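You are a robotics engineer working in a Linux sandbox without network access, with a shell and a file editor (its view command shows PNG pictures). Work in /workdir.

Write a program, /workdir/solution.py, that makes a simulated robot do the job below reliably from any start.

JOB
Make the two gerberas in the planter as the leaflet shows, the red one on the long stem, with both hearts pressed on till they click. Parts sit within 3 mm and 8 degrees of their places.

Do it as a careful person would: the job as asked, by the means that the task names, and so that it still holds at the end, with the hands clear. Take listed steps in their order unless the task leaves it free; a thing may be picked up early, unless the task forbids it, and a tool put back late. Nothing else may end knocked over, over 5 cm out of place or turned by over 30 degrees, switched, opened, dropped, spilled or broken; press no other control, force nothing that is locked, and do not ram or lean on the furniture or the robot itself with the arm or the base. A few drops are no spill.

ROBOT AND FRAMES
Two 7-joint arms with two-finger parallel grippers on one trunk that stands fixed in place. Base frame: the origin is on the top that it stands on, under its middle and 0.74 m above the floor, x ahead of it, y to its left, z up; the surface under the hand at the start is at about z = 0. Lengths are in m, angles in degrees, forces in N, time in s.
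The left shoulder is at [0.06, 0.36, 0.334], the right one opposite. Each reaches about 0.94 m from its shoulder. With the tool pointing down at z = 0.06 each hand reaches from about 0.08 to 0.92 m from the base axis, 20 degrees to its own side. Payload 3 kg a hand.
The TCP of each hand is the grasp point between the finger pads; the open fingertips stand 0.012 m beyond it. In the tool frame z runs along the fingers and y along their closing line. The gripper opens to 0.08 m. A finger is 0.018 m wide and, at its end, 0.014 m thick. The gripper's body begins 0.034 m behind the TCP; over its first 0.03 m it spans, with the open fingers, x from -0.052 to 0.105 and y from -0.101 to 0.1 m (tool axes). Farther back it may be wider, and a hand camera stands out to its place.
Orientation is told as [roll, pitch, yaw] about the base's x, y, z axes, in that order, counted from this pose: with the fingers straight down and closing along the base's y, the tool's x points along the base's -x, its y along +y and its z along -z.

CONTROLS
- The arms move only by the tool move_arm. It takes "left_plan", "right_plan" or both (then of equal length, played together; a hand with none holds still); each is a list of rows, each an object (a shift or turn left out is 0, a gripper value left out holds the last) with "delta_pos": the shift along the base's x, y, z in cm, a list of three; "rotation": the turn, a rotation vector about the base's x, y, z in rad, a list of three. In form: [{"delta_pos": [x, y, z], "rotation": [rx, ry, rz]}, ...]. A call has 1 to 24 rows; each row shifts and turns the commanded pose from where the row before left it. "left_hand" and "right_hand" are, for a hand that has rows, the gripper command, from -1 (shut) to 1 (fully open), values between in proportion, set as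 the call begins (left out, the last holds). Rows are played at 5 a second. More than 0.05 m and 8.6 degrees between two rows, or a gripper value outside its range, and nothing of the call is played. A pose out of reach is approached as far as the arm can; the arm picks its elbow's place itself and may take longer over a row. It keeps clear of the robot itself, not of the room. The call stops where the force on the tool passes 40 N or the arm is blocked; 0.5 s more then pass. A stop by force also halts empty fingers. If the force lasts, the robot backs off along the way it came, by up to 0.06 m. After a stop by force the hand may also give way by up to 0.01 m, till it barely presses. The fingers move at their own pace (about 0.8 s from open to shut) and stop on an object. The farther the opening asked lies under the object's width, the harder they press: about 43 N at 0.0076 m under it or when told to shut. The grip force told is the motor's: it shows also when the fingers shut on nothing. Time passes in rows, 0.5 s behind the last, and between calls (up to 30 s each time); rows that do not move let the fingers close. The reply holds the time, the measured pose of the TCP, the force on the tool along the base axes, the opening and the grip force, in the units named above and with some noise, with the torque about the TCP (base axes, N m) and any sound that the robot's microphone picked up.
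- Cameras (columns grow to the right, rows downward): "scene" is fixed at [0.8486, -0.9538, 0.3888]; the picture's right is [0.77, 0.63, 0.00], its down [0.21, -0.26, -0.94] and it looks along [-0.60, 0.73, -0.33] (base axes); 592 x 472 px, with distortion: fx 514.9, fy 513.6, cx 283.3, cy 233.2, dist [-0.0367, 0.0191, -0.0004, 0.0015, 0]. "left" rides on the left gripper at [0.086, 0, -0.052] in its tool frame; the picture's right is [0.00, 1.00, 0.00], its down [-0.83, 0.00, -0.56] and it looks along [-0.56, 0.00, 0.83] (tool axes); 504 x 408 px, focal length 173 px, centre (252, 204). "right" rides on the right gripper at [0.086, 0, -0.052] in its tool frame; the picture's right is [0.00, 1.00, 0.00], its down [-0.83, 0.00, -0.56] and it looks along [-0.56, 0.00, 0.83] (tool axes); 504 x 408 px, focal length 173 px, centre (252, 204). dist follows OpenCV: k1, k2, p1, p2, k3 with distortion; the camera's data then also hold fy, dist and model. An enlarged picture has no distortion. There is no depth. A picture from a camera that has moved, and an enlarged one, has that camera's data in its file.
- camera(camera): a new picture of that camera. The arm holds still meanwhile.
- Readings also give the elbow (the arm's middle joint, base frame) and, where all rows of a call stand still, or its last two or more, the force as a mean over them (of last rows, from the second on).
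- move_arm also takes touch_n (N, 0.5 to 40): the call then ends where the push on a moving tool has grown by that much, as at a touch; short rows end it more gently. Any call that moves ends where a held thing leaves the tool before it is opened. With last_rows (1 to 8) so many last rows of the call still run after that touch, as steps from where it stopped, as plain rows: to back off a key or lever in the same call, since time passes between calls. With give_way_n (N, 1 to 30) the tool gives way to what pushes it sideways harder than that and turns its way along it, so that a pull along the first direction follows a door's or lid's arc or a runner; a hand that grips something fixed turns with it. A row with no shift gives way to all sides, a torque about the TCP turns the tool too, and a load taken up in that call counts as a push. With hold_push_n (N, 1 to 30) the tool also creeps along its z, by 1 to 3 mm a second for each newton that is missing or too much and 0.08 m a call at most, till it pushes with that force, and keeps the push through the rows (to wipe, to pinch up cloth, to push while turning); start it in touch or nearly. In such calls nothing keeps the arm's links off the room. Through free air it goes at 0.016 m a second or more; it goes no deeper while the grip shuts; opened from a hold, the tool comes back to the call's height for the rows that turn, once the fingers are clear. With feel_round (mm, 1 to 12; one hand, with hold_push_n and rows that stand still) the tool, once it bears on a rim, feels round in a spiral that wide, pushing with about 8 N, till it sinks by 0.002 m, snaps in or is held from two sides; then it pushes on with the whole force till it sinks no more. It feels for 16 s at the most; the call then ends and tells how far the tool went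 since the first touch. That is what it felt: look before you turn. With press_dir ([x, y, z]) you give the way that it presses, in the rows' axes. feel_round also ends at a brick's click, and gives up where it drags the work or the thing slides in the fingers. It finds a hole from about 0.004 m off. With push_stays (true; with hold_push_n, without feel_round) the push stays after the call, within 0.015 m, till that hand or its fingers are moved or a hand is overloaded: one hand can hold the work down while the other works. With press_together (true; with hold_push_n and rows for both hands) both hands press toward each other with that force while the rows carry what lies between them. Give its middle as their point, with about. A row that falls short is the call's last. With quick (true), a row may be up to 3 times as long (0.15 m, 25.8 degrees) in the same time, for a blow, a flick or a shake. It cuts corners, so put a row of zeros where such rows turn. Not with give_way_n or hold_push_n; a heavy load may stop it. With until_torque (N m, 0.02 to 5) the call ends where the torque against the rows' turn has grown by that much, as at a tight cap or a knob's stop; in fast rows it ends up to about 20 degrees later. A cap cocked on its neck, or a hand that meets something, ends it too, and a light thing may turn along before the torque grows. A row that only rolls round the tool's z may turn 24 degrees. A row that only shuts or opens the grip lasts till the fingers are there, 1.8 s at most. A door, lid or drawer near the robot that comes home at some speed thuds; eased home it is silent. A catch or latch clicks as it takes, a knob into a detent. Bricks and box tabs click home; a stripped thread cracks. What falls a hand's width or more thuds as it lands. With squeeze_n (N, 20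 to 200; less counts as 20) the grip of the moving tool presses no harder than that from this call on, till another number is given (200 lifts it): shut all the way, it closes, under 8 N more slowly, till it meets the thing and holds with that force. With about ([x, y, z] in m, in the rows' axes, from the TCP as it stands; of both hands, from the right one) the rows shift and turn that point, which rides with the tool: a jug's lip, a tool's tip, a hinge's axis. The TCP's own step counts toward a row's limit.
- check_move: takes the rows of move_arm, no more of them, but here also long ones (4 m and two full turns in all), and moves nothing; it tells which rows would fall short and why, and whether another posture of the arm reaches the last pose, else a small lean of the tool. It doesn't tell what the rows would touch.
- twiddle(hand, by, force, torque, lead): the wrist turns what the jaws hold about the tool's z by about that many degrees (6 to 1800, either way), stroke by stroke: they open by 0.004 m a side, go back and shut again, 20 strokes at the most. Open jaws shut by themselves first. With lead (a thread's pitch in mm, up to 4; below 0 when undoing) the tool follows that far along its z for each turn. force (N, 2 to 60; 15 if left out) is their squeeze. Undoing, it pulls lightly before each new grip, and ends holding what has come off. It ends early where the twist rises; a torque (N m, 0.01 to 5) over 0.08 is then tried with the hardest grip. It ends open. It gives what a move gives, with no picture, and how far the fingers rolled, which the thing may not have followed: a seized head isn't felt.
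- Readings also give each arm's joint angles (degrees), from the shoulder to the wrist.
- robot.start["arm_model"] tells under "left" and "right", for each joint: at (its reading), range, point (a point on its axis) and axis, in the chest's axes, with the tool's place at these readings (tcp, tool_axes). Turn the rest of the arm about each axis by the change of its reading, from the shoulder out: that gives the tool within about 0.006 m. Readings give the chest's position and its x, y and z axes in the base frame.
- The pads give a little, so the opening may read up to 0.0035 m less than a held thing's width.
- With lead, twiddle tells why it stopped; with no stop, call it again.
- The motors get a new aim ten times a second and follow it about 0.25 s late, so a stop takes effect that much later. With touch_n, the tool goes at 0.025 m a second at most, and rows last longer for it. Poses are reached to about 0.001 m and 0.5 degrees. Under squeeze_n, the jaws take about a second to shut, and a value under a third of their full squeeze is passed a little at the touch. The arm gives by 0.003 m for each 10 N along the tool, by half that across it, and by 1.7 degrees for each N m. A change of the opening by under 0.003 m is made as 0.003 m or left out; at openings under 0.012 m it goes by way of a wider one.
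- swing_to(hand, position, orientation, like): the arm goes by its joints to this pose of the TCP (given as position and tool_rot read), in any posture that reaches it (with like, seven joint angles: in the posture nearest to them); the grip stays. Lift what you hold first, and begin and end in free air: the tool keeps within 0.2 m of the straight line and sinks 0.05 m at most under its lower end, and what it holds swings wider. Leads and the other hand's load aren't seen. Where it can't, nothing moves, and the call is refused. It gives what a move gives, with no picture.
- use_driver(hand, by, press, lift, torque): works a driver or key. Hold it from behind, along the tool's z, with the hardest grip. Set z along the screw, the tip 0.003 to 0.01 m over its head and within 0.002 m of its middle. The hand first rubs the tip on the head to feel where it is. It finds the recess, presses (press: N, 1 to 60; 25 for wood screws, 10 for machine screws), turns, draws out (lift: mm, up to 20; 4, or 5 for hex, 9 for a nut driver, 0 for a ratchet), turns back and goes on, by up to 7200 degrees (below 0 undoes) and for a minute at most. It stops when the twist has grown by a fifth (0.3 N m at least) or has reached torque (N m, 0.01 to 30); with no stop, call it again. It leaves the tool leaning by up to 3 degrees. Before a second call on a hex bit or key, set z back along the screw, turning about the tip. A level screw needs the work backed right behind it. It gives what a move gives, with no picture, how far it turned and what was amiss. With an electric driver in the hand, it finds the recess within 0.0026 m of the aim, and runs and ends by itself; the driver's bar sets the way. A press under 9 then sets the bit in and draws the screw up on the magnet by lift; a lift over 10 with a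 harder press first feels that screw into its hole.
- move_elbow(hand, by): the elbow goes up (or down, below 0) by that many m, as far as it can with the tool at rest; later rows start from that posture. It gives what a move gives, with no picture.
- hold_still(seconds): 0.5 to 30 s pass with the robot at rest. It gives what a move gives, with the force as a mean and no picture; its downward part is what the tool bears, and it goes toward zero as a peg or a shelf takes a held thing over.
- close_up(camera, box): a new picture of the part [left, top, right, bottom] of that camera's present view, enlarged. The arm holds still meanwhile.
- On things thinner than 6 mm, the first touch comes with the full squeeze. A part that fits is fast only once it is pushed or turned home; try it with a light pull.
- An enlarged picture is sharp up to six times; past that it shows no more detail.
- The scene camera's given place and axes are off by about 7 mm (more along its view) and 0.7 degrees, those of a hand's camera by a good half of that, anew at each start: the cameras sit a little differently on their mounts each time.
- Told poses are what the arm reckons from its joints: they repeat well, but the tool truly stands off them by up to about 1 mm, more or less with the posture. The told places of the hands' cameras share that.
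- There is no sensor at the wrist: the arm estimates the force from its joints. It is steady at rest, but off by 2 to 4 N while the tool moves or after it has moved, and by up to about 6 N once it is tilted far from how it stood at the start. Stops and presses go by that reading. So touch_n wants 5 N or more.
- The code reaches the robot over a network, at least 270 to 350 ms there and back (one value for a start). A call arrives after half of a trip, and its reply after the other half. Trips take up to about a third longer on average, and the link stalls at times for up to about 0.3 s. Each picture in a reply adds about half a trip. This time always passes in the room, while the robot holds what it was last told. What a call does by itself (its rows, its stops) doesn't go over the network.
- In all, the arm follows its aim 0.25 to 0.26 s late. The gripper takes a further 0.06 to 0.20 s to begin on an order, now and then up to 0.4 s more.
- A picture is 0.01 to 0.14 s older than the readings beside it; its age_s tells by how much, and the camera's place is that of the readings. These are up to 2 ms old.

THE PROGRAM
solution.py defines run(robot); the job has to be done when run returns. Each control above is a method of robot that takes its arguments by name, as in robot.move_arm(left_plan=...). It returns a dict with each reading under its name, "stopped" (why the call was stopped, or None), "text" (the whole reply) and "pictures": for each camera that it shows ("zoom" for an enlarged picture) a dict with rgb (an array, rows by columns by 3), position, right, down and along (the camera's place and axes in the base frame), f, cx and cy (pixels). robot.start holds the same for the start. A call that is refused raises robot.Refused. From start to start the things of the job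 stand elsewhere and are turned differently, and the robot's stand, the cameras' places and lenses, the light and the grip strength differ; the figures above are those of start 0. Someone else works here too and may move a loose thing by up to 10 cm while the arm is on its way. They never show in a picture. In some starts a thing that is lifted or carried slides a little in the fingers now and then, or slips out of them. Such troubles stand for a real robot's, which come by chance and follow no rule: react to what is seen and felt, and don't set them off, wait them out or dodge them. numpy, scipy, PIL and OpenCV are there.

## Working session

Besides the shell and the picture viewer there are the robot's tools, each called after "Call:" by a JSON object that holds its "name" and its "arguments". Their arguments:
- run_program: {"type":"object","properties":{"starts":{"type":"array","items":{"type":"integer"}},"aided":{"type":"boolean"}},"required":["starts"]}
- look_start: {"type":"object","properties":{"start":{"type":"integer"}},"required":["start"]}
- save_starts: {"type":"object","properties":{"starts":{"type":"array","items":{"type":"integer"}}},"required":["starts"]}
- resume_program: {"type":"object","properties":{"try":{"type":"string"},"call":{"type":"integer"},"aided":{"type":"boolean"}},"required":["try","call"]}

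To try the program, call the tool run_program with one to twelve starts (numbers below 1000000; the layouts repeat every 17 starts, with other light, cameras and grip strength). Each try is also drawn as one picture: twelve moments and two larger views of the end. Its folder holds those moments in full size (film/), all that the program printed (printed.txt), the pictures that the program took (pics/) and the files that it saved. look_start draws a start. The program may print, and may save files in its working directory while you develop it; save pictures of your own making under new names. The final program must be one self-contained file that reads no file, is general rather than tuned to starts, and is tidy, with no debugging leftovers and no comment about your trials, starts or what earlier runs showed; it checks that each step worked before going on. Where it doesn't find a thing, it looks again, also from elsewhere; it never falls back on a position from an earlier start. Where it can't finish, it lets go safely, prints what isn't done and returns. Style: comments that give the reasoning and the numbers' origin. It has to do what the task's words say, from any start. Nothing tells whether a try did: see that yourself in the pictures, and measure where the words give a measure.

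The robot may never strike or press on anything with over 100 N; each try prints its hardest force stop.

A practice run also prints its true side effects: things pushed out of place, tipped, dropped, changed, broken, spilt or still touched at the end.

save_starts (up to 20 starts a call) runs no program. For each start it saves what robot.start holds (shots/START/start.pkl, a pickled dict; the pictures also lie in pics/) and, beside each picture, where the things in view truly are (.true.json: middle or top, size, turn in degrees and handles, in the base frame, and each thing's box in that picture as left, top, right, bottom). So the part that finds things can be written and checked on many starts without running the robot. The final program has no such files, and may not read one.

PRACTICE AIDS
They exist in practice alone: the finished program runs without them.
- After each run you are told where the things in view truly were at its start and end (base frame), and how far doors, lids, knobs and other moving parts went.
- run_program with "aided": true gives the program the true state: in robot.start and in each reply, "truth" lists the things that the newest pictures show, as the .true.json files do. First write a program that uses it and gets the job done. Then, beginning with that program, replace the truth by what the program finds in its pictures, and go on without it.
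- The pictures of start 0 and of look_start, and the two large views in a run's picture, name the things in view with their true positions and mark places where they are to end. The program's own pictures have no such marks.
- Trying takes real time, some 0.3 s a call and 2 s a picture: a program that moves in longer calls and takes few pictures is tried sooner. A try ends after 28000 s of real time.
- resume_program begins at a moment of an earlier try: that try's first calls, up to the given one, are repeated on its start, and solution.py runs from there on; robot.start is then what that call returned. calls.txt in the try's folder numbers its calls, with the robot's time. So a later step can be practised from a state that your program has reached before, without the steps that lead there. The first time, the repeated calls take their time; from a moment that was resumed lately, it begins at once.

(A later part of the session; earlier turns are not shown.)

Call:
{"name": "run_program", "arguments": {"starts": [172,173,174,175,177,178,179,180,181,182,183,184]}}

```text
start 172: the program ran to its end; ended at 808 s after 494 calls; force stops 0; side effects: none; picture: runs/043_start172/film.png
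truly, at the start (base frame, m): stick planter middle [0.337, 0.206, 0.026], turned -145.0 degrees; long green stem middle [0.409, 0.134, 0.083], turned -45.0 degrees; green sepal ring middle [0.48, 0.381, 0.006], turned -70.0 degrees; large red petal ring middle [0.185, 0.287, 0.006], turned 88.0 degrees; small red petal ring middle [0.313, -0.167, 0.006], turned -173.0 degrees; short green stem middle [0.338, 0.063, 0.066], turned -45.0 degrees; green sepal ring middle [0.175, 0.116, 0.006], turned 123.0 degrees; large yellow petal ring middle [0.277, -0.02, 0.006], turned -144.0 degrees; small yellow petal ring middle [0.588, 0.249, 0.006], turned 134.0 degrees; brown flower heart middle [0.443, 0.073, 0.007], turned 144.0 degrees; brown flower heart middle [0.105, 0.062, 0.007], turned 60.0 degrees; leaflet middle [0.582, -0.028, 0.133], turned -135.0 degrees; stem block middle [0.373, 0.099, 0.015], turned -135.0 degrees
truly, at the end (base frame, m): stick planter middle [0.337, 0.206, 0.026], turned -145.0 degrees; long green stem middle [0.384, 0.24, 0.103], turned -39.0 degrees; green sepal ring middle [0.384, 0.24, 0.151], turned -65.0 degrees; large red petal ring middle [0.385, 0.24, 0.162], turned 123.0 degrees; small red petal ring middle [0.385, 0.24, 0.173], turned -126.0 degrees; short green stem middle [0.29, 0.173, 0.086], turned -23.0 degrees; green sepal ring middle [0.29, 0.173, 0.116], turned 113.0 degrees; large yellow petal ring middle [0.289, 0.173, 0.127], turned -169.0 degrees; small yellow petal ring middle [0.289, 0.172, 0.138], turned 159.0 degrees; brown flower heart middle [0.29, 0.173, 0.151], turned -169.0 degrees; brown flower heart middle [0.384, 0.24, 0.186], turned 51.0 degrees
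the fingers missed the large red ring
the large red ring has slipped out of the fingers
Both gerberas are made.

start 173: the program ran to its end; ended at 671 s after 401 calls; force stops 0; side effects: none; picture: runs/043_start173/film.png
truly, at the start (base frame, m): stick planter middle [0.22, -0.165, 0.026], turned 72.0 degrees; long green stem middle [0.338, -0.055, 0.083], turned 48.0 degrees; green sepal ring middle [0.011, -0.188, 0.006], turned 35.0 degrees; large red petal ring middle [0.31, 0.158, 0.006], turned 151.0 degrees; small red petal ring middle [0.466, -0.285, 0.006], turned 140.0 degrees; short green stem middle [0.412, -0.122, 0.066], turned 48.0 degrees; green sepal ring middle [0.456, -0.504, 0.006], turned -61.0 degrees; large yellow petal ring middle [0.541, -0.173, 0.006], turned -54.0 degrees; small yellow petal ring middle [0.077, 0.116, 0.006], turned 34.0 degrees; brown flower heart middle [0.449, -0.012, 0.007], turned 17.0 degrees; brown flower heart middle [0.385, -0.268, 0.007], turned 94.0 degrees; leaflet middle [0.606, 0.029, 0.133], turned -42.0 degrees; stem block middle [0.375, -0.089, 0.015], turned -42.0 degrees
truly, at the end (base frame, m): stick planter middle [0.22, -0.165, 0.026], turned 72.0 degrees; long green stem middle [0.238, -0.11, 0.103], turned 48.0 degrees; green sepal ring middle [0.202, -0.22, 0.116], turned -78.0 degrees; large red petal ring middle [0.238, -0.109, 0.162], turned 170.0 degrees; small red petal ring middle [0.238, -0.109, 0.173], turned 160.0 degrees; short green stem middle [0.202, -0.22, 0.086], turned 128.0 degrees; green sepal ring middle [0.238, -0.109, 0.151], turned 17.0 degrees; large yellow petal ring middle [0.202, -0.22, 0.127], turned 29.0 degrees; small yellow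 petal ring middle [0.202, -0.22, 0.138], turned 43.0 degrees; brown flower heart middle [0.238, -0.11, 0.186], turned -9.0 degrees; brown flower heart middle [0.202, -0.22, 0.151], turned -105.0 degrees
no free way for the right arm
Both gerberas are made.

start 174: the program ran to its end; ended at 803 s after 497 calls; force stops 0; side effects: none; picture: runs/043_start174/film.png
truly, at the start (base frame, m): stick planter middle [0.273, 0.178, 0.026], turned -128.0 degrees; long green stem middle [0.433, 0.125, 0.083], turned -46.0 degrees; green sepal ring middle [0.343, 0.392, 0.006], turned -34.0 degrees; large red petal ring middle [0.532, 0.303, 0.006], turned -162.0 degrees; small red petal ring middle [0.202, -0.219, 0.006], turned -152.0 degrees; short green stem middle [0.36, 0.056, 0.066], turned -46.0 degrees; green sepal ring middle [0.127, 0.067, 0.006], turned -36.0 degrees; large yellow petal ring middle [0.285, -0.032, 0.006], turned -46.0 degrees; small yellow petal ring middle [0.652, 0.422, 0.006], turned -52.0 degrees; brown flower heart middle [0.404, 0.257, 0.007], turned -96.0 degrees; brown flower heart middle [0.152, 0.208, 0.007], turned -57.0 degrees; leaflet middle [0.586, 0.01, 0.133], turned -131.0 degrees; stem block middle [0.397, 0.091, 0.015], turned -136.0 degrees
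truly, at the end (base frame, m): stick planter middle [0.273, 0.178, 0.026], turned -128.0 degrees; long green stem middle [0.308, 0.223, 0.103], turned -26.0 degrees; green sepal ring middle [0.237, 0.131, 0.116], turned -45.0 degrees; large red petal ring middle [0.309, 0.223, 0.162], turned -162.0 degrees; small red petal ring middle [0.309, 0.223, 0.173], turned 90.0 degrees; short green stem middle [0.237, 0.132, 0.086], turned 82.0 degrees; green sepal ring middle [0.309, 0.223, 0.151], turned -66.0 degrees; large yellow petal ring middle [0.236, 0.132, 0.127], turned -48.0 degrees; small yellow petal ring middle [0.237, 0.132, 0.138], turned -52.0 degrees; brown flower heart middle [0.308, 0.223, 0.186], turned -106.0 degrees; brown flower heart middle [0.237, 0.132, 0.151], turned -29.0 degrees
the small yellow ring is not where it was
the small red ring has slipped out of the fingers
Both gerberas are made.

start 175: the program ran to its end; ended at 981 s after 594 calls; force stops 0; side effects: none; picture: runs/043_start175/film.png
truly, at the start (base frame, m): stick planter middle [0.238, -0.271, 0.026], turned 91.0 degrees; long green stem middle [0.349, -0.09, 0.083], turned 23.0 degrees; green sepal ring middle [0.063, -0.226, 0.006], turned -173.0 degrees; large red petal ring middle [0.225, -0.024, 0.006], turned 129.0 degrees; small red petal ring middle [0.489, -0.402, 0.006], turned -55.0 degrees; short green stem middle [0.388, -0.182, 0.066], turned 23.0 degrees; green sepal ring middle [0.344, -0.386, 0.006], turned 138.0 degrees; large yellow petal ring middle [0.61, -0.256, 0.006], turned -123.0 degrees; small yellow petal ring middle [0.29, 0.22, 0.006], turned -169.0 degrees; brown flower heart middle [0.085, 0.016, 0.007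], turned -164.0 degrees; brown flower heart middle [0.477, -0.206, 0.007], turned 111.0 degrees; leaflet middle [0.596, 0.008, 0.133], turned -45.0 degrees; stem block middle [0.368, -0.136, 0.015], turned -67.0 degrees
truly, at the end (base frame, m): stick planter middle [0.238, -0.271, 0.026], turned 91.0 degrees; long green stem middle [0.237, -0.213, 0.103], turned -164.0 degrees; green sepal ring middle [0.237, -0.213, 0.151], turned 123.0 degrees; large red petal ring middle [0.237, -0.213, 0.162], turned 126.0 degrees; small red petal ring middle [0.237, -0.213, 0.173], turned 71.0 degrees; short green stem middle [0.239, -0.329, 0.086], turned 15.0 degrees; green sepal ring middle [0.239, -0.329, 0.116], turned 94.0 degrees; large yellow petal ring middle [0.239, -0.329, 0.127], turned 123.0 degrees; small yellow petal ring middle [0.239, -0.329, 0.138], turned 52.0 degrees; brown flower heart middle [0.239, -0.329, 0.151], turned 179.0 degrees; brown flower heart middle [0.237, -0.213, 0.186], turned 92.0 degrees
the long stem stopped 3 mm short of its seat
the long stem stopped 3 mm short of its seat
the sepal ring has slipped out of the fingers
the small red ring is not where it was
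Both gerberas are made.

start 177: the program ran to its end; ended at 694 s after 423 calls; force stops 0; side effects: none; picture: runs/043_start177/film.png
truly, at the start (base frame, m): stick planter middle [0.263, -0.295, 0.026], turned -112.0 degrees; long green stem middle [0.337, -0.077, 0.083], turned 38.0 degrees; green sepal ring middle [0.306, 0.066, 0.006], turned 151.0 degrees; large red petal ring middle [0.24, -0.014, 0.006], turned 130.0 degrees; small red petal ring middle [0.397, -0.421, 0.006], turned 133.0 degrees; short green stem middle [0.398, -0.156, 0.066], turned 38.0 degrees; green sepal ring middle [0.442, -0.046, 0.006], turned 179.0 degrees; large yellow petal ring middle [0.537, -0.53, 0.006], turned -95.0 degrees; small yellow petal ring middle [0.136, -0.108, 0.006], turned 18.0 degrees; brown flower heart middle [0.116, 0.115, 0.007], turned 91.0 degrees; brown flower heart middle [0.462, -0.262, 0.007], turned 121.0 degrees; leaflet middle [0.556, 0.079, 0.133], turned -48.0 degrees; stem block middle [0.368, -0.117, 0.015], turned -52.0 degrees
truly, at the end (base frame, m): stick planter middle [0.263, -0.295, 0.026], turned -112.0 degrees; long green stem middle [0.285, -0.241, 0.103], turned -1.0 degrees; green sepal ring middle [0.242, -0.349, 0.116], turned -56.0 degrees; large red petal ring middle [0.285, -0.241, 0.162], turned 127.0 degrees; small red petal ring middle [0.285, -0.241, 0.173], turned 174.0 degrees; short green stem middle [0.242, -0.348, 0.086], turned 83.0 degrees; green sepal ring middle [0.285, -0.241, 0.151], turned 163.0 degrees; large yellow petal ring middle [0.242, -0.348, 0.127], turned -122.0 degrees; small yellow petal ring middle [0.242, -0.348, 0.138], turned 58.0 degrees; brown flower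 heart middle [0.285, -0.241, 0.186], turned 102.0 degrees; brown flower heart middle [0.242, -0.348, 0.151], turned 127.0 degrees
Both gerberas are made.

start 178: the program ran to its end; ended at 591 s after 385 calls; force stops 0; side effects: none; picture: runs/043_start178/film.png
truly, at the start (base frame, m): stick planter middle [0.317, -0.227, 0.026], turned 45.0 degrees; long green stem middle [0.4, -0.045, 0.083], turned 50.0 degrees; green sepal ring middle [0.139, -0.195, 0.006], turned -92.0 degrees; large red petal ring middle [0.296, 0.036, 0.006], turned -151.0 degrees; small red petal ring middle [0.458, -0.387, 0.006], turned -110.0 degrees; short green stem middle [0.477, -0.109, 0.066], turned 50.0 degrees; green sepal ring middle [0.601, -0.375, 0.006], turned -179.0 degrees; large yellow petal ring middle [0.516, -0.24, 0.006], turned -161.0 degrees; small yellow petal ring middle [0.231, -0.127, 0.006], turned -33.0 degrees; brown flower heart middle [0.095, 0.066, 0.007], turned -94.0 degrees; brown flower heart middle [0.411, -0.557, 0.007], turned 90.0 degrees; leaflet middle [0.577, 0.069, 0.133], turned -47.0 degrees; stem block middle [0.439, -0.077, 0.015], turned -40.0 degrees
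truly, at the end (base frame, m): stick planter middle [0.317, -0.227, 0.026], turned 45.0 degrees; long green stem middle [0.358, -0.186, 0.103], turned 41.0 degrees; green sepal ring middle [0.276, -0.267, 0.116], turned -36.0 degrees; large red petal ring middle [0.358, -0.186, 0.162], turned -153.0 degrees; small red petal ring middle [0.358, -0.186, 0.173], turned -75.0 degrees; short green stem middle [0.276, -0.267, 0.086], turned 32.0 degrees; green sepal ring middle [0.358, -0.186, 0.151], turned -135.0 degrees; large yellow petal ring middle [0.276, -0.267, 0.127], turned -156.0 degrees; small yellow petal ring middle [0.276, -0.268, 0.138], turned -78.0 degrees; brown flower heart middle [0.276, -0.267, 0.151], turned -79.0 degrees; brown flower heart middle [0.358, -0.186, 0.186], turned 152.0 degrees
Both gerberas are made.

start 179: the program ran to its end; ended at 692 s after 439 calls; force stops 0; side effects: none; picture: runs/043_start179/film.png
truly, at the start (base frame, m): stick planter middle [0.251, -0.226, 0.026], turned -147.0 degrees; long green stem middle [0.341, -0.059, 0.083], turned 45.0 degrees; green sepal ring middle [0.1, -0.148, 0.006], turned -98.0 degrees; large red petal ring middle [0.168, -0.008, 0.006], turned -157.0 degrees; small red petal ring middle [0.557, -0.326, 0.006], turned 162.0 degrees; short green stem middle [0.411, -0.13, 0.066], turned 45.0 degrees; green sepal ring middle [0.421, -0.338, 0.006], turned -118.0 degrees; large yellow petal ring middle [0.338, -0.453, 0.006], turned 177.0 degrees; small yellow petal ring middle [0.166, 0.197, 0.006], turned -171.0 degrees; brown flower heart middle [0.258, 0.054, 0.007], turned -92.0 degrees; brown flower heart middle [0.325, -0.292, 0.007], turned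 93.0 degrees; leaflet middle [0.511, 0.052, 0.133], turned -38.0 degrees; stem block middle [0.376, -0.094, 0.015], turned -45.0 degrees
truly, at the end (base frame, m): stick planter middle [0.251, -0.226, 0.026], turned -147.0 degrees; long green stem middle [0.3, -0.195, 0.103], turned 32.0 degrees; green sepal ring middle [0.203, -0.257, 0.116], turned 180.0 degrees; large red petal ring middle [0.3, -0.195, 0.162], turned -152.0 degrees; small red petal ring middle [0.3, -0.195, 0.173], turned -169.0 degrees; short green stem middle [0.203, -0.257, 0.086], turned 19.0 degrees; green sepal ring middle [0.3, -0.195, 0.151], turned -119.0 degrees; large yellow petal ring middle [0.203, -0.257, 0.127], turned -14.0 degrees; small yellow petal ring middle [0.203, -0.257, 0.138], turned -96.0 degrees; brown flower heart middle [0.203, -0.257, 0.151], turned 139.0 degrees; brown flower heart middle [0.3, -0.195, 0.186], turned 147.0 degrees
Both gerberas are made.

start 180: the program ran to its end; ended at 655 s after 422 calls; force stops 0; side effects: none; picture: runs/043_start180/film.png
truly, at the start (base frame, m): stick planter middle [0.326, -0.204, 0.026], turned -47.0 degrees; long green stem middle [0.365, -0.058, 0.083], turned 58.0 degrees; green sepal ring middle [0.131, 0.061, 0.006], turned -116.0 degrees; large red petal ring middle [0.3, 0.072, 0.006], turned 66.0 degrees; small red petal ring middle [0.255, -0.277, 0.006], turned 146.0 degrees; short green stem middle [0.45, -0.111, 0.066], turned 58.0 degrees; green sepal ring middle [0.495, -0.502, 0.006], turned 28.0 degrees; large yellow petal ring middle [0.534, -0.184, 0.006], turned -36.0 degrees; small yellow petal ring middle [0.187, 0.168, 0.006], turned 171.0 degrees; brown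 flower heart middle [0.153, -0.067, 0.007], turned -14.0 degrees; brown flower heart middle [0.645, -0.406, 0.007], turned -35.0 degrees; leaflet middle [0.627, 0.021, 0.133], turned -43.0 degrees; stem block middle [0.408, -0.084, 0.015], turned -32.0 degrees
truly, at the end (base frame, m): stick planter middle [0.326, -0.204, 0.026], turned -47.0 degrees; long green stem middle [0.287, -0.162, 0.103], turned 48.0 degrees; green sepal ring middle [0.365, -0.247, 0.116], turned 109.0 degrees; large red petal ring middle [0.287, -0.162, 0.162], turned 56.0 degrees; small red petal ring middle [0.287, -0.162, 0.173], turned -163.0 degrees; short green stem middle [0.365, -0.247, 0.086], turned 48.0 degrees; green sepal ring middle [0.287, -0.162, 0.151], turned 107.0 degrees; large yellow petal ring middle [0.365, -0.247, 0.127], turned -143.0 degrees; small yellow petal ring middle [0.366, -0.247, 0.138], turned 75.0 degrees; brown flower heart middle [0.365, -0.247, 0.151], turned 56.0 degrees; brown flower heart middle [0.287, -0.162, 0.186], turned 40.0 degrees
Both gerberas are made.

start 181: the program ran to its end; ended at 803 s after 506 calls; force stops 0; side effects: none; picture: runs/043_start181/film.png
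truly, at the start (base frame, m): stick planter middle [0.248, -0.26, 0.026], turned 121.0 degrees; long green stem middle [0.34, -0.107, 0.083], turned 56.0 degrees; green sepal ring middle [0.13, -0.074, 0.006], turned -73.0 degrees; large red petal ring middle [0.19, 0.042, 0.006], turned 139.0 degrees; small red petal ring middle [0.54, -0.18, 0.006], turned 129.0 degrees; short green stem middle [0.423, -0.163, 0.066], turned 56.0 degrees; green sepal ring middle [0.564, -0.347, 0.006], turned -102.0 degrees; large yellow petal ring middle [0.589, -0.496, 0.006], turned 49.0 degrees; small yellow petal ring middle [0.056, 0.12, 0.006], turned 38.0 degrees; brown flower heart middle [0.346, 0.064, 0.007], turned 22.0 degrees; brown flower heart middle [0.5, -0.42, 0.007], turned 4.0 degrees; leaflet middle [0.602, 0.016, 0.133], turned -48.0 degrees; stem block middle [0.381, -0.135, 0.015], turned -34.0 degrees
truly, at the end (base frame, m): stick planter middle [0.248, -0.26, 0.026], turned 121.0 degrees; long green stem middle [0.218, -0.21, 0.103], turned 56.0 degrees; large red petal ring middle [0.218, -0.21, 0.162], turned 165.0 degrees; small red petal ring middle [0.218, -0.21, 0.173], turned 100.0 degrees; short green stem middle [0.278, -0.31, 0.086], turned -9.0 degrees; green sepal ring middle [0.218, -0.211, 0.151], turned -121.0 degrees; large yellow petal ring middle [0.278, -0.31, 0.127], turned 65.0 degrees; small yellow petal ring middle [0.278, -0.31, 0.138], turned 73.0 degrees; brown flower heart middle [0.278, -0.31, 0.151], turned -85.0 degrees; brown flower heart middle [0.218, -0.21, 0.186], turned 54.0 degrees
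the small yellow ring is not where it was
the heart has slipped out of the fingers
Both gerberas are made.

start 182: the program ran to its end; ended at 524 s after 407 calls; force stops 0; side effects: none; picture: runs/043_start182/film.png
truly, at the start (base frame, m): stick planter middle [0.257, 0.232, 0.026], turned -7.0 degrees; long green stem middle [0.475, 0.077, 0.083], turned -61.0 degrees; green sepal ring middle [0.66, 0.385, 0.006], turned -51.0 degrees; large red petal ring middle [0.432, 0.302, 0.006], turned -59.0 degrees; small red petal ring middle [0.068, -0.095, 0.006], turned -115.0 degrees; short green stem middle [0.388, 0.028, 0.066], turned -61.0 degrees; green sepal ring middle [0.084, 0.144, 0.006], turned -155.0 degrees; large yellow petal ring middle [0.273, -0.023, 0.006], turned -122.0 degrees; small yellow petal ring middle [0.571, 0.267, 0.006], turned -120.0 degrees; brown flower heart middle [0.493, 0.187, 0.007], turned -145.0 degrees; brown flower heart middle [0.139, 0.083, 0.007], turned -12.0 degrees; leaflet middle [0.597, -0.041, 0.133], turned -133.0 degrees; stem block middle [0.432, 0.053, 0.015], turned -151.0 degrees
truly, at the end (base frame, m): stick planter middle [0.316, 0.167, 0.026], turned -7.0 degrees; long green stem middle [0.475, 0.077, 0.083], turned -61.0 degrees; green sepal ring middle [0.66, 0.385, 0.006], turned -51.0 degrees; large red petal ring middle [0.432, 0.302, 0.006], turned -59.0 degrees; small red petal ring middle [0.068, -0.095, 0.006], turned -115.0 degrees; short green stem middle [0.388, 0.028, 0.066], turned 123.0 degrees; green sepal ring middle [0.084, 0.144, 0.006], turned -155.0 degrees; large yellow petal ring middle [0.273, -0.023, 0.006], turned -122.0 degrees; small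 yellow petal ring middle [0.571, 0.267, 0.006], turned -120.0 degrees; brown flower heart middle [0.139, 0.083, 0.007], turned -12.0 degrees
the socket is not where it was
the socket is not where it was
the socket is not where it was
the socket is not where it was
the socket is not where it was
the socket is not where it was
the socket is not where it was
the socket is not where it was
the socket is not where it was
the socket is not where it was
the socket is not where it was
the socket is not where it was
the short stem could not be fitted
Not done: the yellow flower lacks its short stem, sepal ring, large yellow ring, small yellow ring, heart; the red flower lacks its long stem, sepal ring, large red ring, small red ring, heart

start 183: the program ran to its end; ended at 623 s after 416 calls; force stops 1, the hardest at 40 N; side effects: none; picture: runs/043_start183/film.png
truly, at the start (base frame, m): stick planter middle [0.316, -0.239, 0.026], turned 93.0 degrees; long green stem middle [0.382, -0.064, 0.083], turned 45.0 degrees; green sepal ring middle [0.154, 0.183, 0.006], turned -92.0 degrees; large red petal ring middle [0.214, 0.014, 0.006], turned -130.0 degrees; small red petal ring middle [0.659, -0.292, 0.006], turned -69.0 degrees; short green stem middle [0.454, -0.134, 0.066], turned 45.0 degrees; green sepal ring middle [0.556, -0.428, 0.006], turned 85.0 degrees; large yellow petal ring middle [0.562, -0.207, 0.006], turned 43.0 degrees; small yellow petal ring middle [0.106, -0.188, 0.006], turned 68.0 degrees; brown flower heart middle [0.074, -0.073, 0.007], turned 117.0 degrees; brown flower heart middle [0.423, -0.416, 0.007], turned 99.0 degrees; leaflet middle [0.61, 0.043, 0.133], turned -46.0 degrees; stem block middle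 [0.418, -0.099, 0.015], turned -45.0 degrees
truly, at the end (base frame, m): stick planter middle [0.316, -0.239, 0.026], turned 93.0 degrees; long green stem middle [0.313, -0.181, 0.103], turned 33.0 degrees; green sepal ring middle [0.318, -0.297, 0.116], turned -106.0 degrees; large red petal ring middle [0.314, -0.181, 0.162], turned -117.0 degrees; small red petal ring middle [0.314, -0.181, 0.173], turned -68.0 degrees; short green stem middle [0.318, -0.297, 0.086], turned 32.0 degrees; green sepal ring middle [0.314, -0.18, 0.151], turned 117.0 degrees; large yellow petal ring middle [0.318, -0.297, 0.127], turned -7.0 degrees; small yellow petal ring middle [0.318, -0.297, 0.138], turned 79.0 degrees; brown flower heart middle [0.314, -0.181, 0.186], turned -125.0 degrees; brown flower heart middle [0.318, -0.297, 0.151], turned 155.0 degrees
Both gerberas are made.

start 184: the program ran to its end; ended at 691 s after 429 calls; force stops 0; side effects: none; picture: runs/043_start184/film.png
truly, at the start (base frame, m): stick planter middle [0.244, -0.203, 0.026], turned 37.0 degrees; long green stem middle [0.391, -0.02, 0.083], turned 29.0 degrees; green sepal ring middle [0.171, -0.039, 0.006], turned -104.0 degrees; large red petal ring middle [0.307, 0.05, 0.006], turned 143.0 degrees; small red petal ring middle [0.706, -0.363, 0.006], turned 23.0 degrees; short green stem middle [0.439, -0.108, 0.066], turned 29.0 degrees; green sepal ring middle [0.386, -0.402, 0.006], turned 109.0 degrees; large yellow petal ring middle [0.541, -0.319, 0.006], turned 16.0 degrees; small yellow petal ring middle [0.297, 0.208, 0.006], turned 47.0 degrees; brown flower heart middle [0.169, 0.103, 0.007], turned 119.0 degrees; brown flower heart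 middle [0.552, -0.443, 0.007], turned -90.0 degrees; leaflet middle [0.568, 0.06, 0.133], turned -41.0 degrees; stem block middle [0.415, -0.064, 0.015], turned -61.0 degrees
truly, at the end (base frame, m): stick planter middle [0.244, -0.203, 0.026], turned 37.0 degrees; long green stem middle [0.291, -0.168, 0.103], turned 15.0 degrees; green sepal ring middle [0.198, -0.238, 0.116], turned -151.0 degrees; large red petal ring middle [0.291, -0.169, 0.162], turned 133.0 degrees; small red petal ring middle [0.291, -0.169, 0.173], turned 63.0 degrees; short green stem middle [0.198, -0.238, 0.086], turned 126.0 degrees; green sepal ring middle [0.291, -0.168, 0.151], turned -95.0 degrees; large yellow petal ring middle [0.198, -0.238, 0.127], turned -110.0 degrees; small yellow petal ring middle [0.198, -0.238, 0.138], turned -103.0 degrees; brown flower heart middle [0.198, -0.238, 0.151], turned 149.0 degrees; brown flower heart middle [0.291, -0.169, 0.186], turned -38.0 degrees
Both gerberas are made.
```

View /workdir/runs/043_start182/film.png

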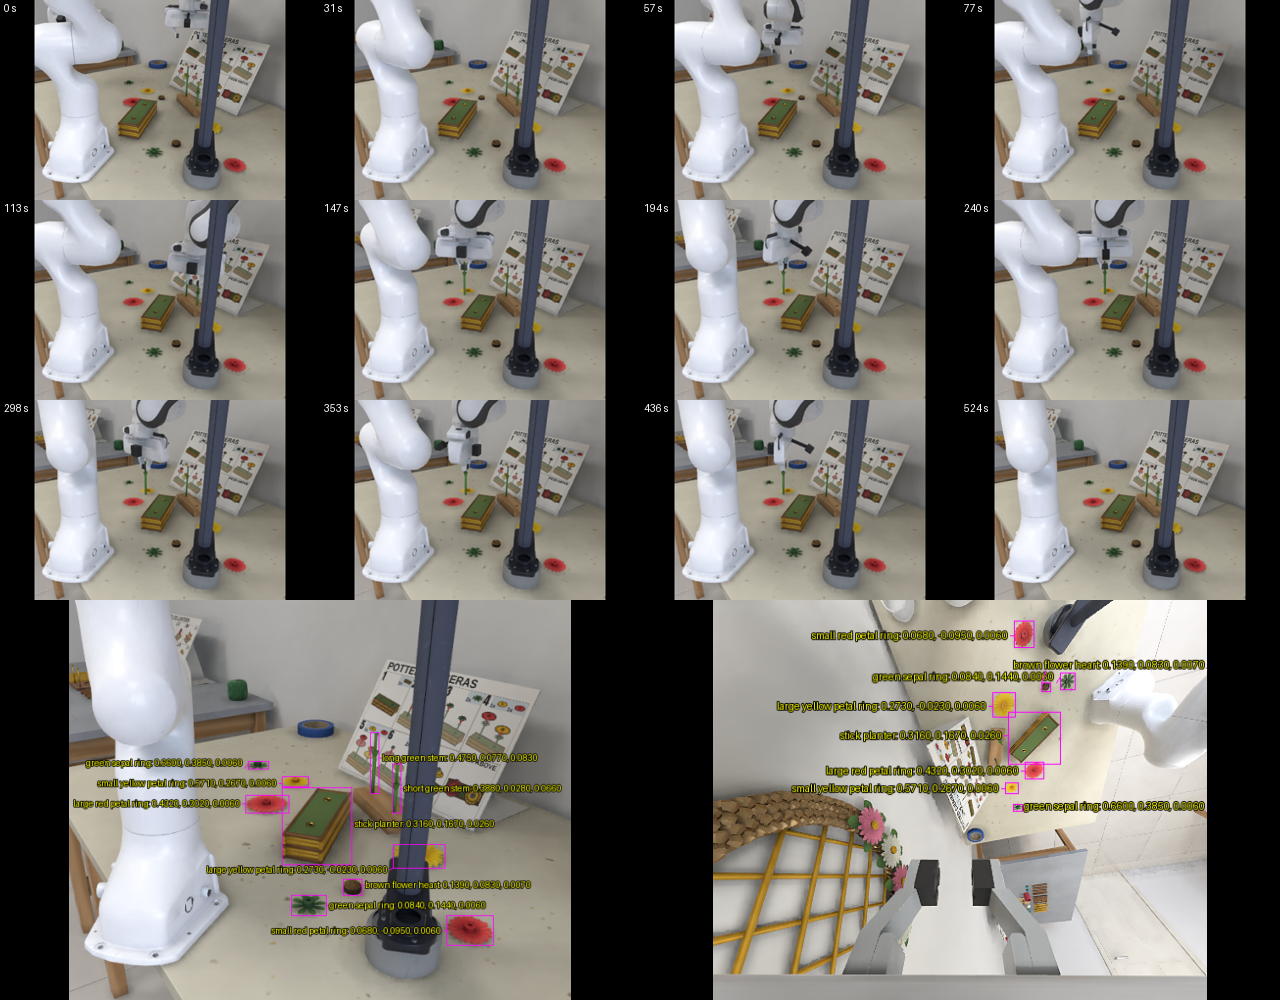

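```bash
cd /workdir; grep -n "PICK\|READ\|>>>\|sight\|SHORT" runs/043_start182/log.txt | cut -c1-260 | head -70; cat src/e_find.py
```

```text
24:READ True [('short ste', 0.386, 0.025), ('long stem', 0.473, 0.075), ('sepal rin', 0.081, 0.139), ('sepal rin', 0.66, 0.382), ('large yel', 0.27, -0.027), ('large red', 0.428, 0.299), ('small yel', 0.567, 0.265), ('small red', 0.065, -0.101), ('heart', 0.49
28:   sight 0.61 [-1.6 -0.5  0. ] <genexpr>
29:   sight 0.69 [-1.7 -0.5  0. ] <genexpr>
30:   sight 0.76 [-1.7 -0.5  0. ] <genexpr>
31:   sight 0.80 [-1.6 -0.5  0. ] <genexpr>
32:   sight 0.80 [-1.6 -0.5  0. ] <genexpr>
33:   sight 0.76 [-1.6 -0.5  0. ] <genexpr>
34:   sight 0.71 [-1.6 -0.5  0. ] <genexpr>
35:   sight 0.64 [-1.6 -0.4  0. ] <genexpr>
36:   sight 0.57 [-1.5 -0.3  0. ] <genexpr>
40:   sight 0.52 [-1.3  5.9  0. ] <genexpr>
41:   sight 0.61 [-1.2  5.9  0. ] <genexpr>
42:   sight 0.69 [-1.3  5.9  0. ] <genexpr>
43:   sight 0.77 [-1.2  6.   0. ] <genexpr>
44:   sight 0.81 [-1.3  6.1  0. ] <genexpr>
45:   sight 0.81 [-1.3  6.1  0. ] <genexpr>
46:   sight 0.77 [-1.2  6.2  0. ] <genexpr>
47:   sight 0.71 [-1.2  6.3  0. ] <genexpr>
48:   sight 0.65 [-1.3  6.3  0. ] <genexpr>
51:   sight 0.55 [4.1 2.4 0. ] <genexpr>
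52:   sight 0.63 [4.2 2.4 0. ] <genexpr>
53:   sight 0.71 [4.3 2.4 0. ] <genexpr>
54:   sight 0.76 [4.4 2.5 0. ] <genexpr>
55:   sight 0.78 [4.5 2.5 0. ] <genexpr>
56:   sight 0.74 [4.5 2.6 0. ] <genexpr>
57:   sight 0.66 [4.5 2.6 0. ] <genexpr>
58:   sight 0.59 [4.4 2.7 0. ] <genexpr>
59:   sight 0.53 [4.3 2.7 0. ] <genexpr>
62:   sight 0.54 [4. 3. 0.] <genexpr>
63:   sight 0.62 [4.1 3.1 0. ] <genexpr>
64:   sight 0.67 [4.3 3.1 0. ] <genexpr>
65:   sight 0.76 [4.4 3.1 0. ] <genexpr>
66:   sight 0.78 [4.5 3.2 0. ] <genexpr>
67:   sight 0.72 [4.5 3.2 0. ] <genexpr>
68:   sight 0.65 [4.4 3.4 0. ] <genexpr>
69:   sight 0.59 [4.3 3.5 0. ] <genexpr>
70:   sight 0.54 [ 4.2  3.6 -0. ] <genexpr>
73:   sight 0.30 [4.4 3.1 0. ] <genexpr>
74:   sight 0.38 [4.2 2.9 0. ] <genexpr>
75:   sight 0.54 [4.2 3.1 0. ] <genexpr>
76:   sight 0.61 [4.5 3.2 0. ] <genexpr>
77:   sight 0.77 [4.5 3.3 0. ] <genexpr>
78:   sight 0.67 [4.6 3.4 0. ] <genexpr>
79:   sight 0.54 [4.4 3.6 0. ] <genexpr>
80:   sight 0.46 [4.3 3.4 0. ] <genexpr>
81:   sight 0.39 [4.2 3.4 0. ] <genexpr>
84:   sight 0.20 [2.7 3.  0. ] <genexpr>
85:   sight 0.32 [4.2 3.  0. ] <genexpr>
86:   sight 0.42 [4.  2.9 0. ] <genexpr>
87:   sight 0.56 [4.1 2.9 0. ] <genexpr>
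88:   sight 0.78 [4.4 3.  0. ] <genexpr>
89:   sight 0.59 [4.3 3.1 0. ] <genexpr>
90:   sight 0.47 [4.2 3.  0. ] <genexpr>
91:   sight 0.40 [4.5 3.1 0. ] <genexpr>
92:   sight 0.35 [4.5 3.  0. ] <genexpr>
95:   sight 0.39 [4.  2.6 0. ] <genexpr>
96:   sight 0.48 [4.2 2.5 0. ] <genexpr>
97:   sight 0.56 [4.2 2.6 0. ] <genexpr>
98:   sight 0.67 [4.5 2.6 0. ] <genexpr>
99:   sight 0.75 [4.5 2.6 0. ] <genexpr>
100:   sight 0.67 [4.5 2.7 0. ] <genexpr>
101:   sight 0.55 [4.5 2.6 0. ] <genexpr>
102:   sight 0.52 [4.5 2.5 0. ] <genexpr>
103:   sight 0.47 [4.5 2.4 0. ] <genexpr>
109:   sight 0.76 [6.1 2.6 0. ] <genexpr>
110:   sight 0.85 [6.2 2.6 0. ] <genexpr>
111:   sight 0.88 [6.3 2.6 0. ] <genexpr>
112:   sight 0.87 [6.4 2.6 0. ] <genexpr>
113:   sight 0.82 [6.5 2.6 0. ] <genexpr>
114:   sight 0.74 [6.6 2.6 0. ] <genexpr>


# ---------------------------------------------------------------- finding things from high above

CELL = 0.002
GRID = np.moveaxis(np.mgrid[-0.2:0.95:CELL, -0.9:0.9:CELL, 0:1], 0, -1)[:, :, 0]      # all the table within reach
FELT = np.array([0.194, 0.054])             # the planter's green top, inside its frame
SOCKET_PITCH, HOLE_PITCH = 0.116, 0.1       # of the planter and of the block
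FALL = 0.5                                  # a part may drop 0.2 m before the hand halts, and bounce 0.3 m farther


def features(view):
    """Rays to a picture's SIFT features, and their descriptors."""
    grey = cv2.cvtColor(view.rgb, cv2.COLOR_RGB2GRAY)
    size = 1000 / view.size[0]
    grey = cv2.resize(grey, None, fx=size, fy=size, interpolation=cv2.INTER_AREA if size < 1 else cv2.INTER_CUBIC)
    spots, descriptors = cv2.SIFT_create(3000).detectAndCompute(grey, None)
    return view.rays((np.reshape([spot.pt for spot in spots], (-1, 2)) + 0.5) / size - 0.5), descriptors


def stereo(one, two):
    """The places of features that two views share."""
    (a, ours), (b, theirs), base = features(one), features(two), two.eye - one.eye
    if min(len(a), len(b)) < 2:
        return np.zeros((0, 3))
    # Partners lie in one plane with both eyes, up to the cameras' errors of about 1.5 degrees.
    possible = (abs(unit(np.cross(a, base)) @ b.T) < 0.025).astype(np.uint8)
    pairs = [best[0] for best in cv2.BFMatcher().knnMatch(ours, theirs, 2, mask=possible)
             if len(best) == 2 and best[0].distance < 0.7 * best[1].distance]
    a, b = a[[pair.queryIdx for pair in pairs]], b[[pair.trainIdx for pair in pairs]]
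    cos = dot(a, b)
    depth = (a @ base - cos * (b @ base)) / np.maximum(1 - cos * cos, 1e-6)
    return (one.eye + a * depth[:, None])[(depth > 0) & (cos < 0.996)]


def find_leaflet(pairs):
    """The leaflet, from pairs of views: most features lie on its print, in a plane of known lean."""
    points = np.vstack([stereo(*pair) for pair in pairs])
    points = points[(points[:, 2] > 0.015) & (points[:, 2] < LEAFLET_HEIGHT + 0.01) & (apart(points, 0) < 1.2)]
    if len(points) < 40:
        return None
    setback = points[:, 2] * np.tan(LEAFLET_LEAN)

    def off(x):
        return points @ heading(x[0]) - setback - x[1]

    guess = max(((yaw, offset) for yaw in np.radians(np.arange(-120, 121, 3)) for offset in np.arange(0.1, 1, 0.008)),
                key=lambda x: (abs(off(x)) < 0.008).sum())
    yaw, offset = least_squares(off, guess, loss="cauchy", f_scale=0.004).x
    back = heading(yaw)
    along = points[abs(off((yaw, offset))) < 0.012] @ np.cross(UP, back)
    along = max((along[abs(along - middle) < LEAFLET_WIDTH / 2] for middle in along), key=len, default=along)
    if len(along) < 40:
        return None
    first, last = np.percentile(along, [1, 99])
    # Where the print hasn't all been seen, the rest of it may lie to either side.
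    half = LEAFLET_WIDTH - 0.01 - (last - first) / 2
    return back * offset + np.cross(UP, back) * (first + last) / 2, back, half


def work_area(room, points):
    """Whether table places lie within the arms' reach and before the strip along the wall."""
    middle, back, _ = room.leaflet
    return ((points - middle) @ back < STORE_FRONT + 0.02) & (apart(points, 0) < 0.92)


class Chart:
    """A view with its colours counted from the table's own, which takes out the light's cast."""

    def __init__(self, view, room):
        self.view = view
        self.free = work_area(room, GRID)
        # The leaflet has flowers and hearts printed on it.
        self.cover(room.leaflet_corners())
        table = GRID[::3, ::3][(self.free & (GRID[..., 0] > 0) & (apart(GRID, 0) < 0.7))[::3, ::3]]
        table = np.log(self.sample(table[None])[0] + 10.0)
        # In any light the table is paler than the kit's wood and petals, which may fill most of a close view.
        table = table[(table.min(1) > np.log(30)) & (np.ptp(table, axis=1) < 0.42)]
        self.white = np.median(table, axis=0) if len(table) > 5 else np.full(3, np.log(200.0))

    def sample(self, points):
        pixels = self.view.pixels(points).astype(np.float32)
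        return cv2.remap(self.view.rgb, pixels[..., 0], pixels[..., 1], cv2.INTER_LINEAR)

    def shows(self, colour, points=None):
        """Where a two-dimensional array of places, or else the picture, has a colour. The limits lie midway
        between the things' logarithms of red over green, green over blue and brightness (given in brackets)."""
        rgb = self.view.rgb if points is None else self.sample(points)
        r, g, b = np.moveaxis(np.log(rgb + np.float32(10)) - self.white, -1, 0)
        warm, yellow, bright = r - g, g - b, np.maximum(r, g)
        tests = {"red": [warm > 0.55],                                                          # (1.0, -0.1, 0)
                 "yellow": [yellow > 0.7, warm > -0.05, warm < 0.55, bright > -0.4],            # (0.2, 1.1, 0.1)
                 "green": [warm < -0.12, yellow > 0.03],                                        # (-0.3, 0.3, -0.5)
                 "brown": [warm > 0.05, warm < 0.55, yellow > 0, bright < -0.35],               # (0.2, 0.2, -0.7)
                 "wood": [warm > 0.1, warm < 0.4, yellow > 0.08, yellow < 0.4, bright > -0.6],  # (0.2, 0.2, -0.15)
                 "table": [abs(warm) < 0.1, abs(yellow) < 0.15, bright > -0.45]}
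        return np.logical_and.reduce(tests[colour])

    def cover(self, corners):
        """Leave out what lies behind a convex thing with these corners."""
        flat = self.view.at_height(self.view.pixels(corners), 0.005)
        cells = np.clip((flat - GRID[0, 0])[:, 1::-1] / CELL, -9999, 9999).round().astype(np.int32)
        self.free = cv2.fillConvexPoly(self.free.astype(np.uint8), cv2.convexHull(cells), 0) > 0

    def strange(self, colour, room):
        """A picture that is 1 where a colour shows, but only 0.5 where something known may account for it."""
        planter, felt = box_corners(room.planter, PLANTER + 0.004), box_corners(room.planter, np.append(FELT, 0))
        known = [] if colour == "red" else [(planter[1::2], 0.5)] if colour == "green" else [(planter, 0.5), (felt, 1)]
        known += [(part.corners(), 0.5) for part in room.parts if colour in (part.kind.colour, "brown")]
        if colour == "brown" and room.block:
            known.append((box_corners(room.block, BLOCK + [0.016, 0.016, 0.004]), 0.5))
        weight = np.ones(self.view.rgb.shape[:2], np.float32)
        for corners, value in known + [(room.leaflet_corners(), 0.5)]:
            pixels = np.clip(self.view.pixels(corners), -9999, 9999).astype(np.int32)
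            cv2.fillConvexPoly(weight, cv2.convexHull(pixels), value)
        # The heart's golden prickles leave small holes in its brown.
        return weight * cv2.morphologyEx(self.shows(colour).astype(np.uint8), cv2.MORPH_CLOSE, np.ones((5, 5)))

    def mask(self, colour, height):
        """Where the plane at a height shows a colour, but for what is covered."""
        points = GRID + height * UP
        eye = self.view.eye
        behind = ((eye + (points - eye) * (eye[2] - 0.005) / (eye[2] - height) - GRID[0, 0]) / CELL).astype(np.float32)
        free = cv2.remap(self.free.astype(np.uint8), behind[..., 1], behind[..., 0], cv2.INTER_NEAREST)
        return self.shows(colour, points) * free.astype(np.float32)

    def discs(self, kind, height):
        """(score, place) for the blobs of a kind's size and colour, with none of that colour round them."""
        radius = np.hypot(*np.mgrid[-30:31, -30:31]) * CELL - kind.radius
        score = contrast(self.mask(kind.colour, height), radius < -0.002, (radius > 0.003) & (radius < 0.012))
        # A sepal ring's leaves fill two thirds of their circle.
        score /= 0.65 if kind is SEPAL else 1
        found = []
        while score.max() > 0.6:
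            place = GRID.reshape(-1, 3)[score.argmax()]
            # Things on the floor beyond the table's edge have no table round them.
            round_it = place + (kind.radius + 0.015) * circle(24)[None]
            if height > 0.05 or self.shows("table", round_it).mean() > 0.4:
                found.append((score.max(), place))
            score[apart(GRID, place) < kind.radius + 0.01] = 0
        return found

    def oblong(self, colour, height, size, known):
        """Score, middle and yaw of the best rectangle of a colour.
        A half hidden one fits in many places, so the known place, if any, has a head start."""
        mask, best = self.mask(colour, height), (0, GRID[0, 0], known[1] if known else 0)
        offsets = np.moveaxis(np.mgrid[-56:57, -56:57], 0, -1) * CELL
        for step, count in ((10, 9), (1.5, 4)):
            for yaw in best[2] + np.radians(step) * np.arange(-count, count + 1):
                over = (abs(offsets @ turn(2, yaw)[:2, :2]) - size / 2).max(-1)
                score = contrast(mask, over < 0, (over > 0.002) & (over < 0.012))
                if known and abs(np.sin(yaw - known[1])) < 0.04:
                    score += 0.08 * (apart(GRID, known[0]) < 0.004)
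                best = max(best, (score.max(), GRID.reshape(-1, 3)[score.argmax()], yaw), key=lambda option: option[0])
        return best

    def stem(self, kind, feet):
        """For stems standing at these places: how green their length is, and how bare beyond their ends."""
        def green(heights):
            return self.shows("green", feet[:, None] + heights[:, None] * UP).mean(1)

        beyond = np.r_[np.linspace(0, 0.018, 6), kind.height + np.linspace(0.012, 0.035, 8)]
        return green(np.linspace(BLOCK[2] + 0.005, kind.height, 30)) - 0.5 * green(beyond)


def contrast(mask, inside, outside):
    return cv2.filter2D(mask, -1, inside / inside.sum() - outside / outside.sum(), borderType=cv2.BORDER_CONSTANT)


def find_box(charts, colour, height, size, known):
    """Middle and yaw of a box from the views that show it about as well as the best one, or None."""
    found = sorted((chart.oblong(colour, height, size, known) for chart in charts), key=lambda option: -option[0])
    score, middle, _ = found[0]
    found = [option for option in found if option[0] > score - 0.1 and apart(option[1], middle) < 0.025]
    if score < 0.5:
        return None
    _, middles, yaws = map(np.array, zip(*found))
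    # A box is the same after half a turn, so twice its yaw is averaged.
    return middles.mean(0), np.angle(np.exp(2j * yaws).sum()) / 2


def find_stems(charts, block, kinds):
    """Stems of these kinds in the block's two holes, as far as they show."""
    near = np.mgrid[-0.014:0.0141:0.001, -0.014:0.0141:0.001, 0:1].reshape(3, -1).T
    found = {}
    for side in (-1, 1):
        feet = level(block[0]) + side * HOLE_PITCH / 2 * heading(block[1]) + near
        for kind in kinds:
            # Each view may be off by a few millimetres, so each finds its own best place.
            scores = [chart.stem(kind, feet) - 8 * apart(near, 0) for chart in charts]
            weights = np.array([max(score.max(), 0.01) ** 4 for score in scores])
            foot = np.average([feet[score.argmax()] for score in scores], axis=0, weights=weights)
            found[side, kind] = np.mean([score.max() for score in scores]), Part(kind, foot + kind.height * UP)
    options = [[found[key] for key in zip(sides, kinds)] for sides in ((-1, 1), (1, -1))]
    return [part for score, part in max(options, key=lambda option: sum(score for score, _ in option)) if score > 0.3]


def find_discs(charts, kind, count, foot=0.0):
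    """The best so many rings or hearts of a kind that lie at a height."""
    widest = foot + (0.007 if kind is HEART else 0.003)
    sightings = sorted((disc for chart in charts for disc in chart.discs(kind, widest)), key=lambda disc: -disc[0])
    parts = []
    while sightings and len(parts) < count:
        score, place = sightings[0]
        same = [p for s, p in sightings if s > score - 0.1 and apart(p, place) < 0.025]
        parts.append(Part(kind, np.mean(same, axis=0) + (foot + kind.height) * UP))
        sightings = [(s, p) for s, p in sightings if apart(p, place) > 0.025]
    return parts
```

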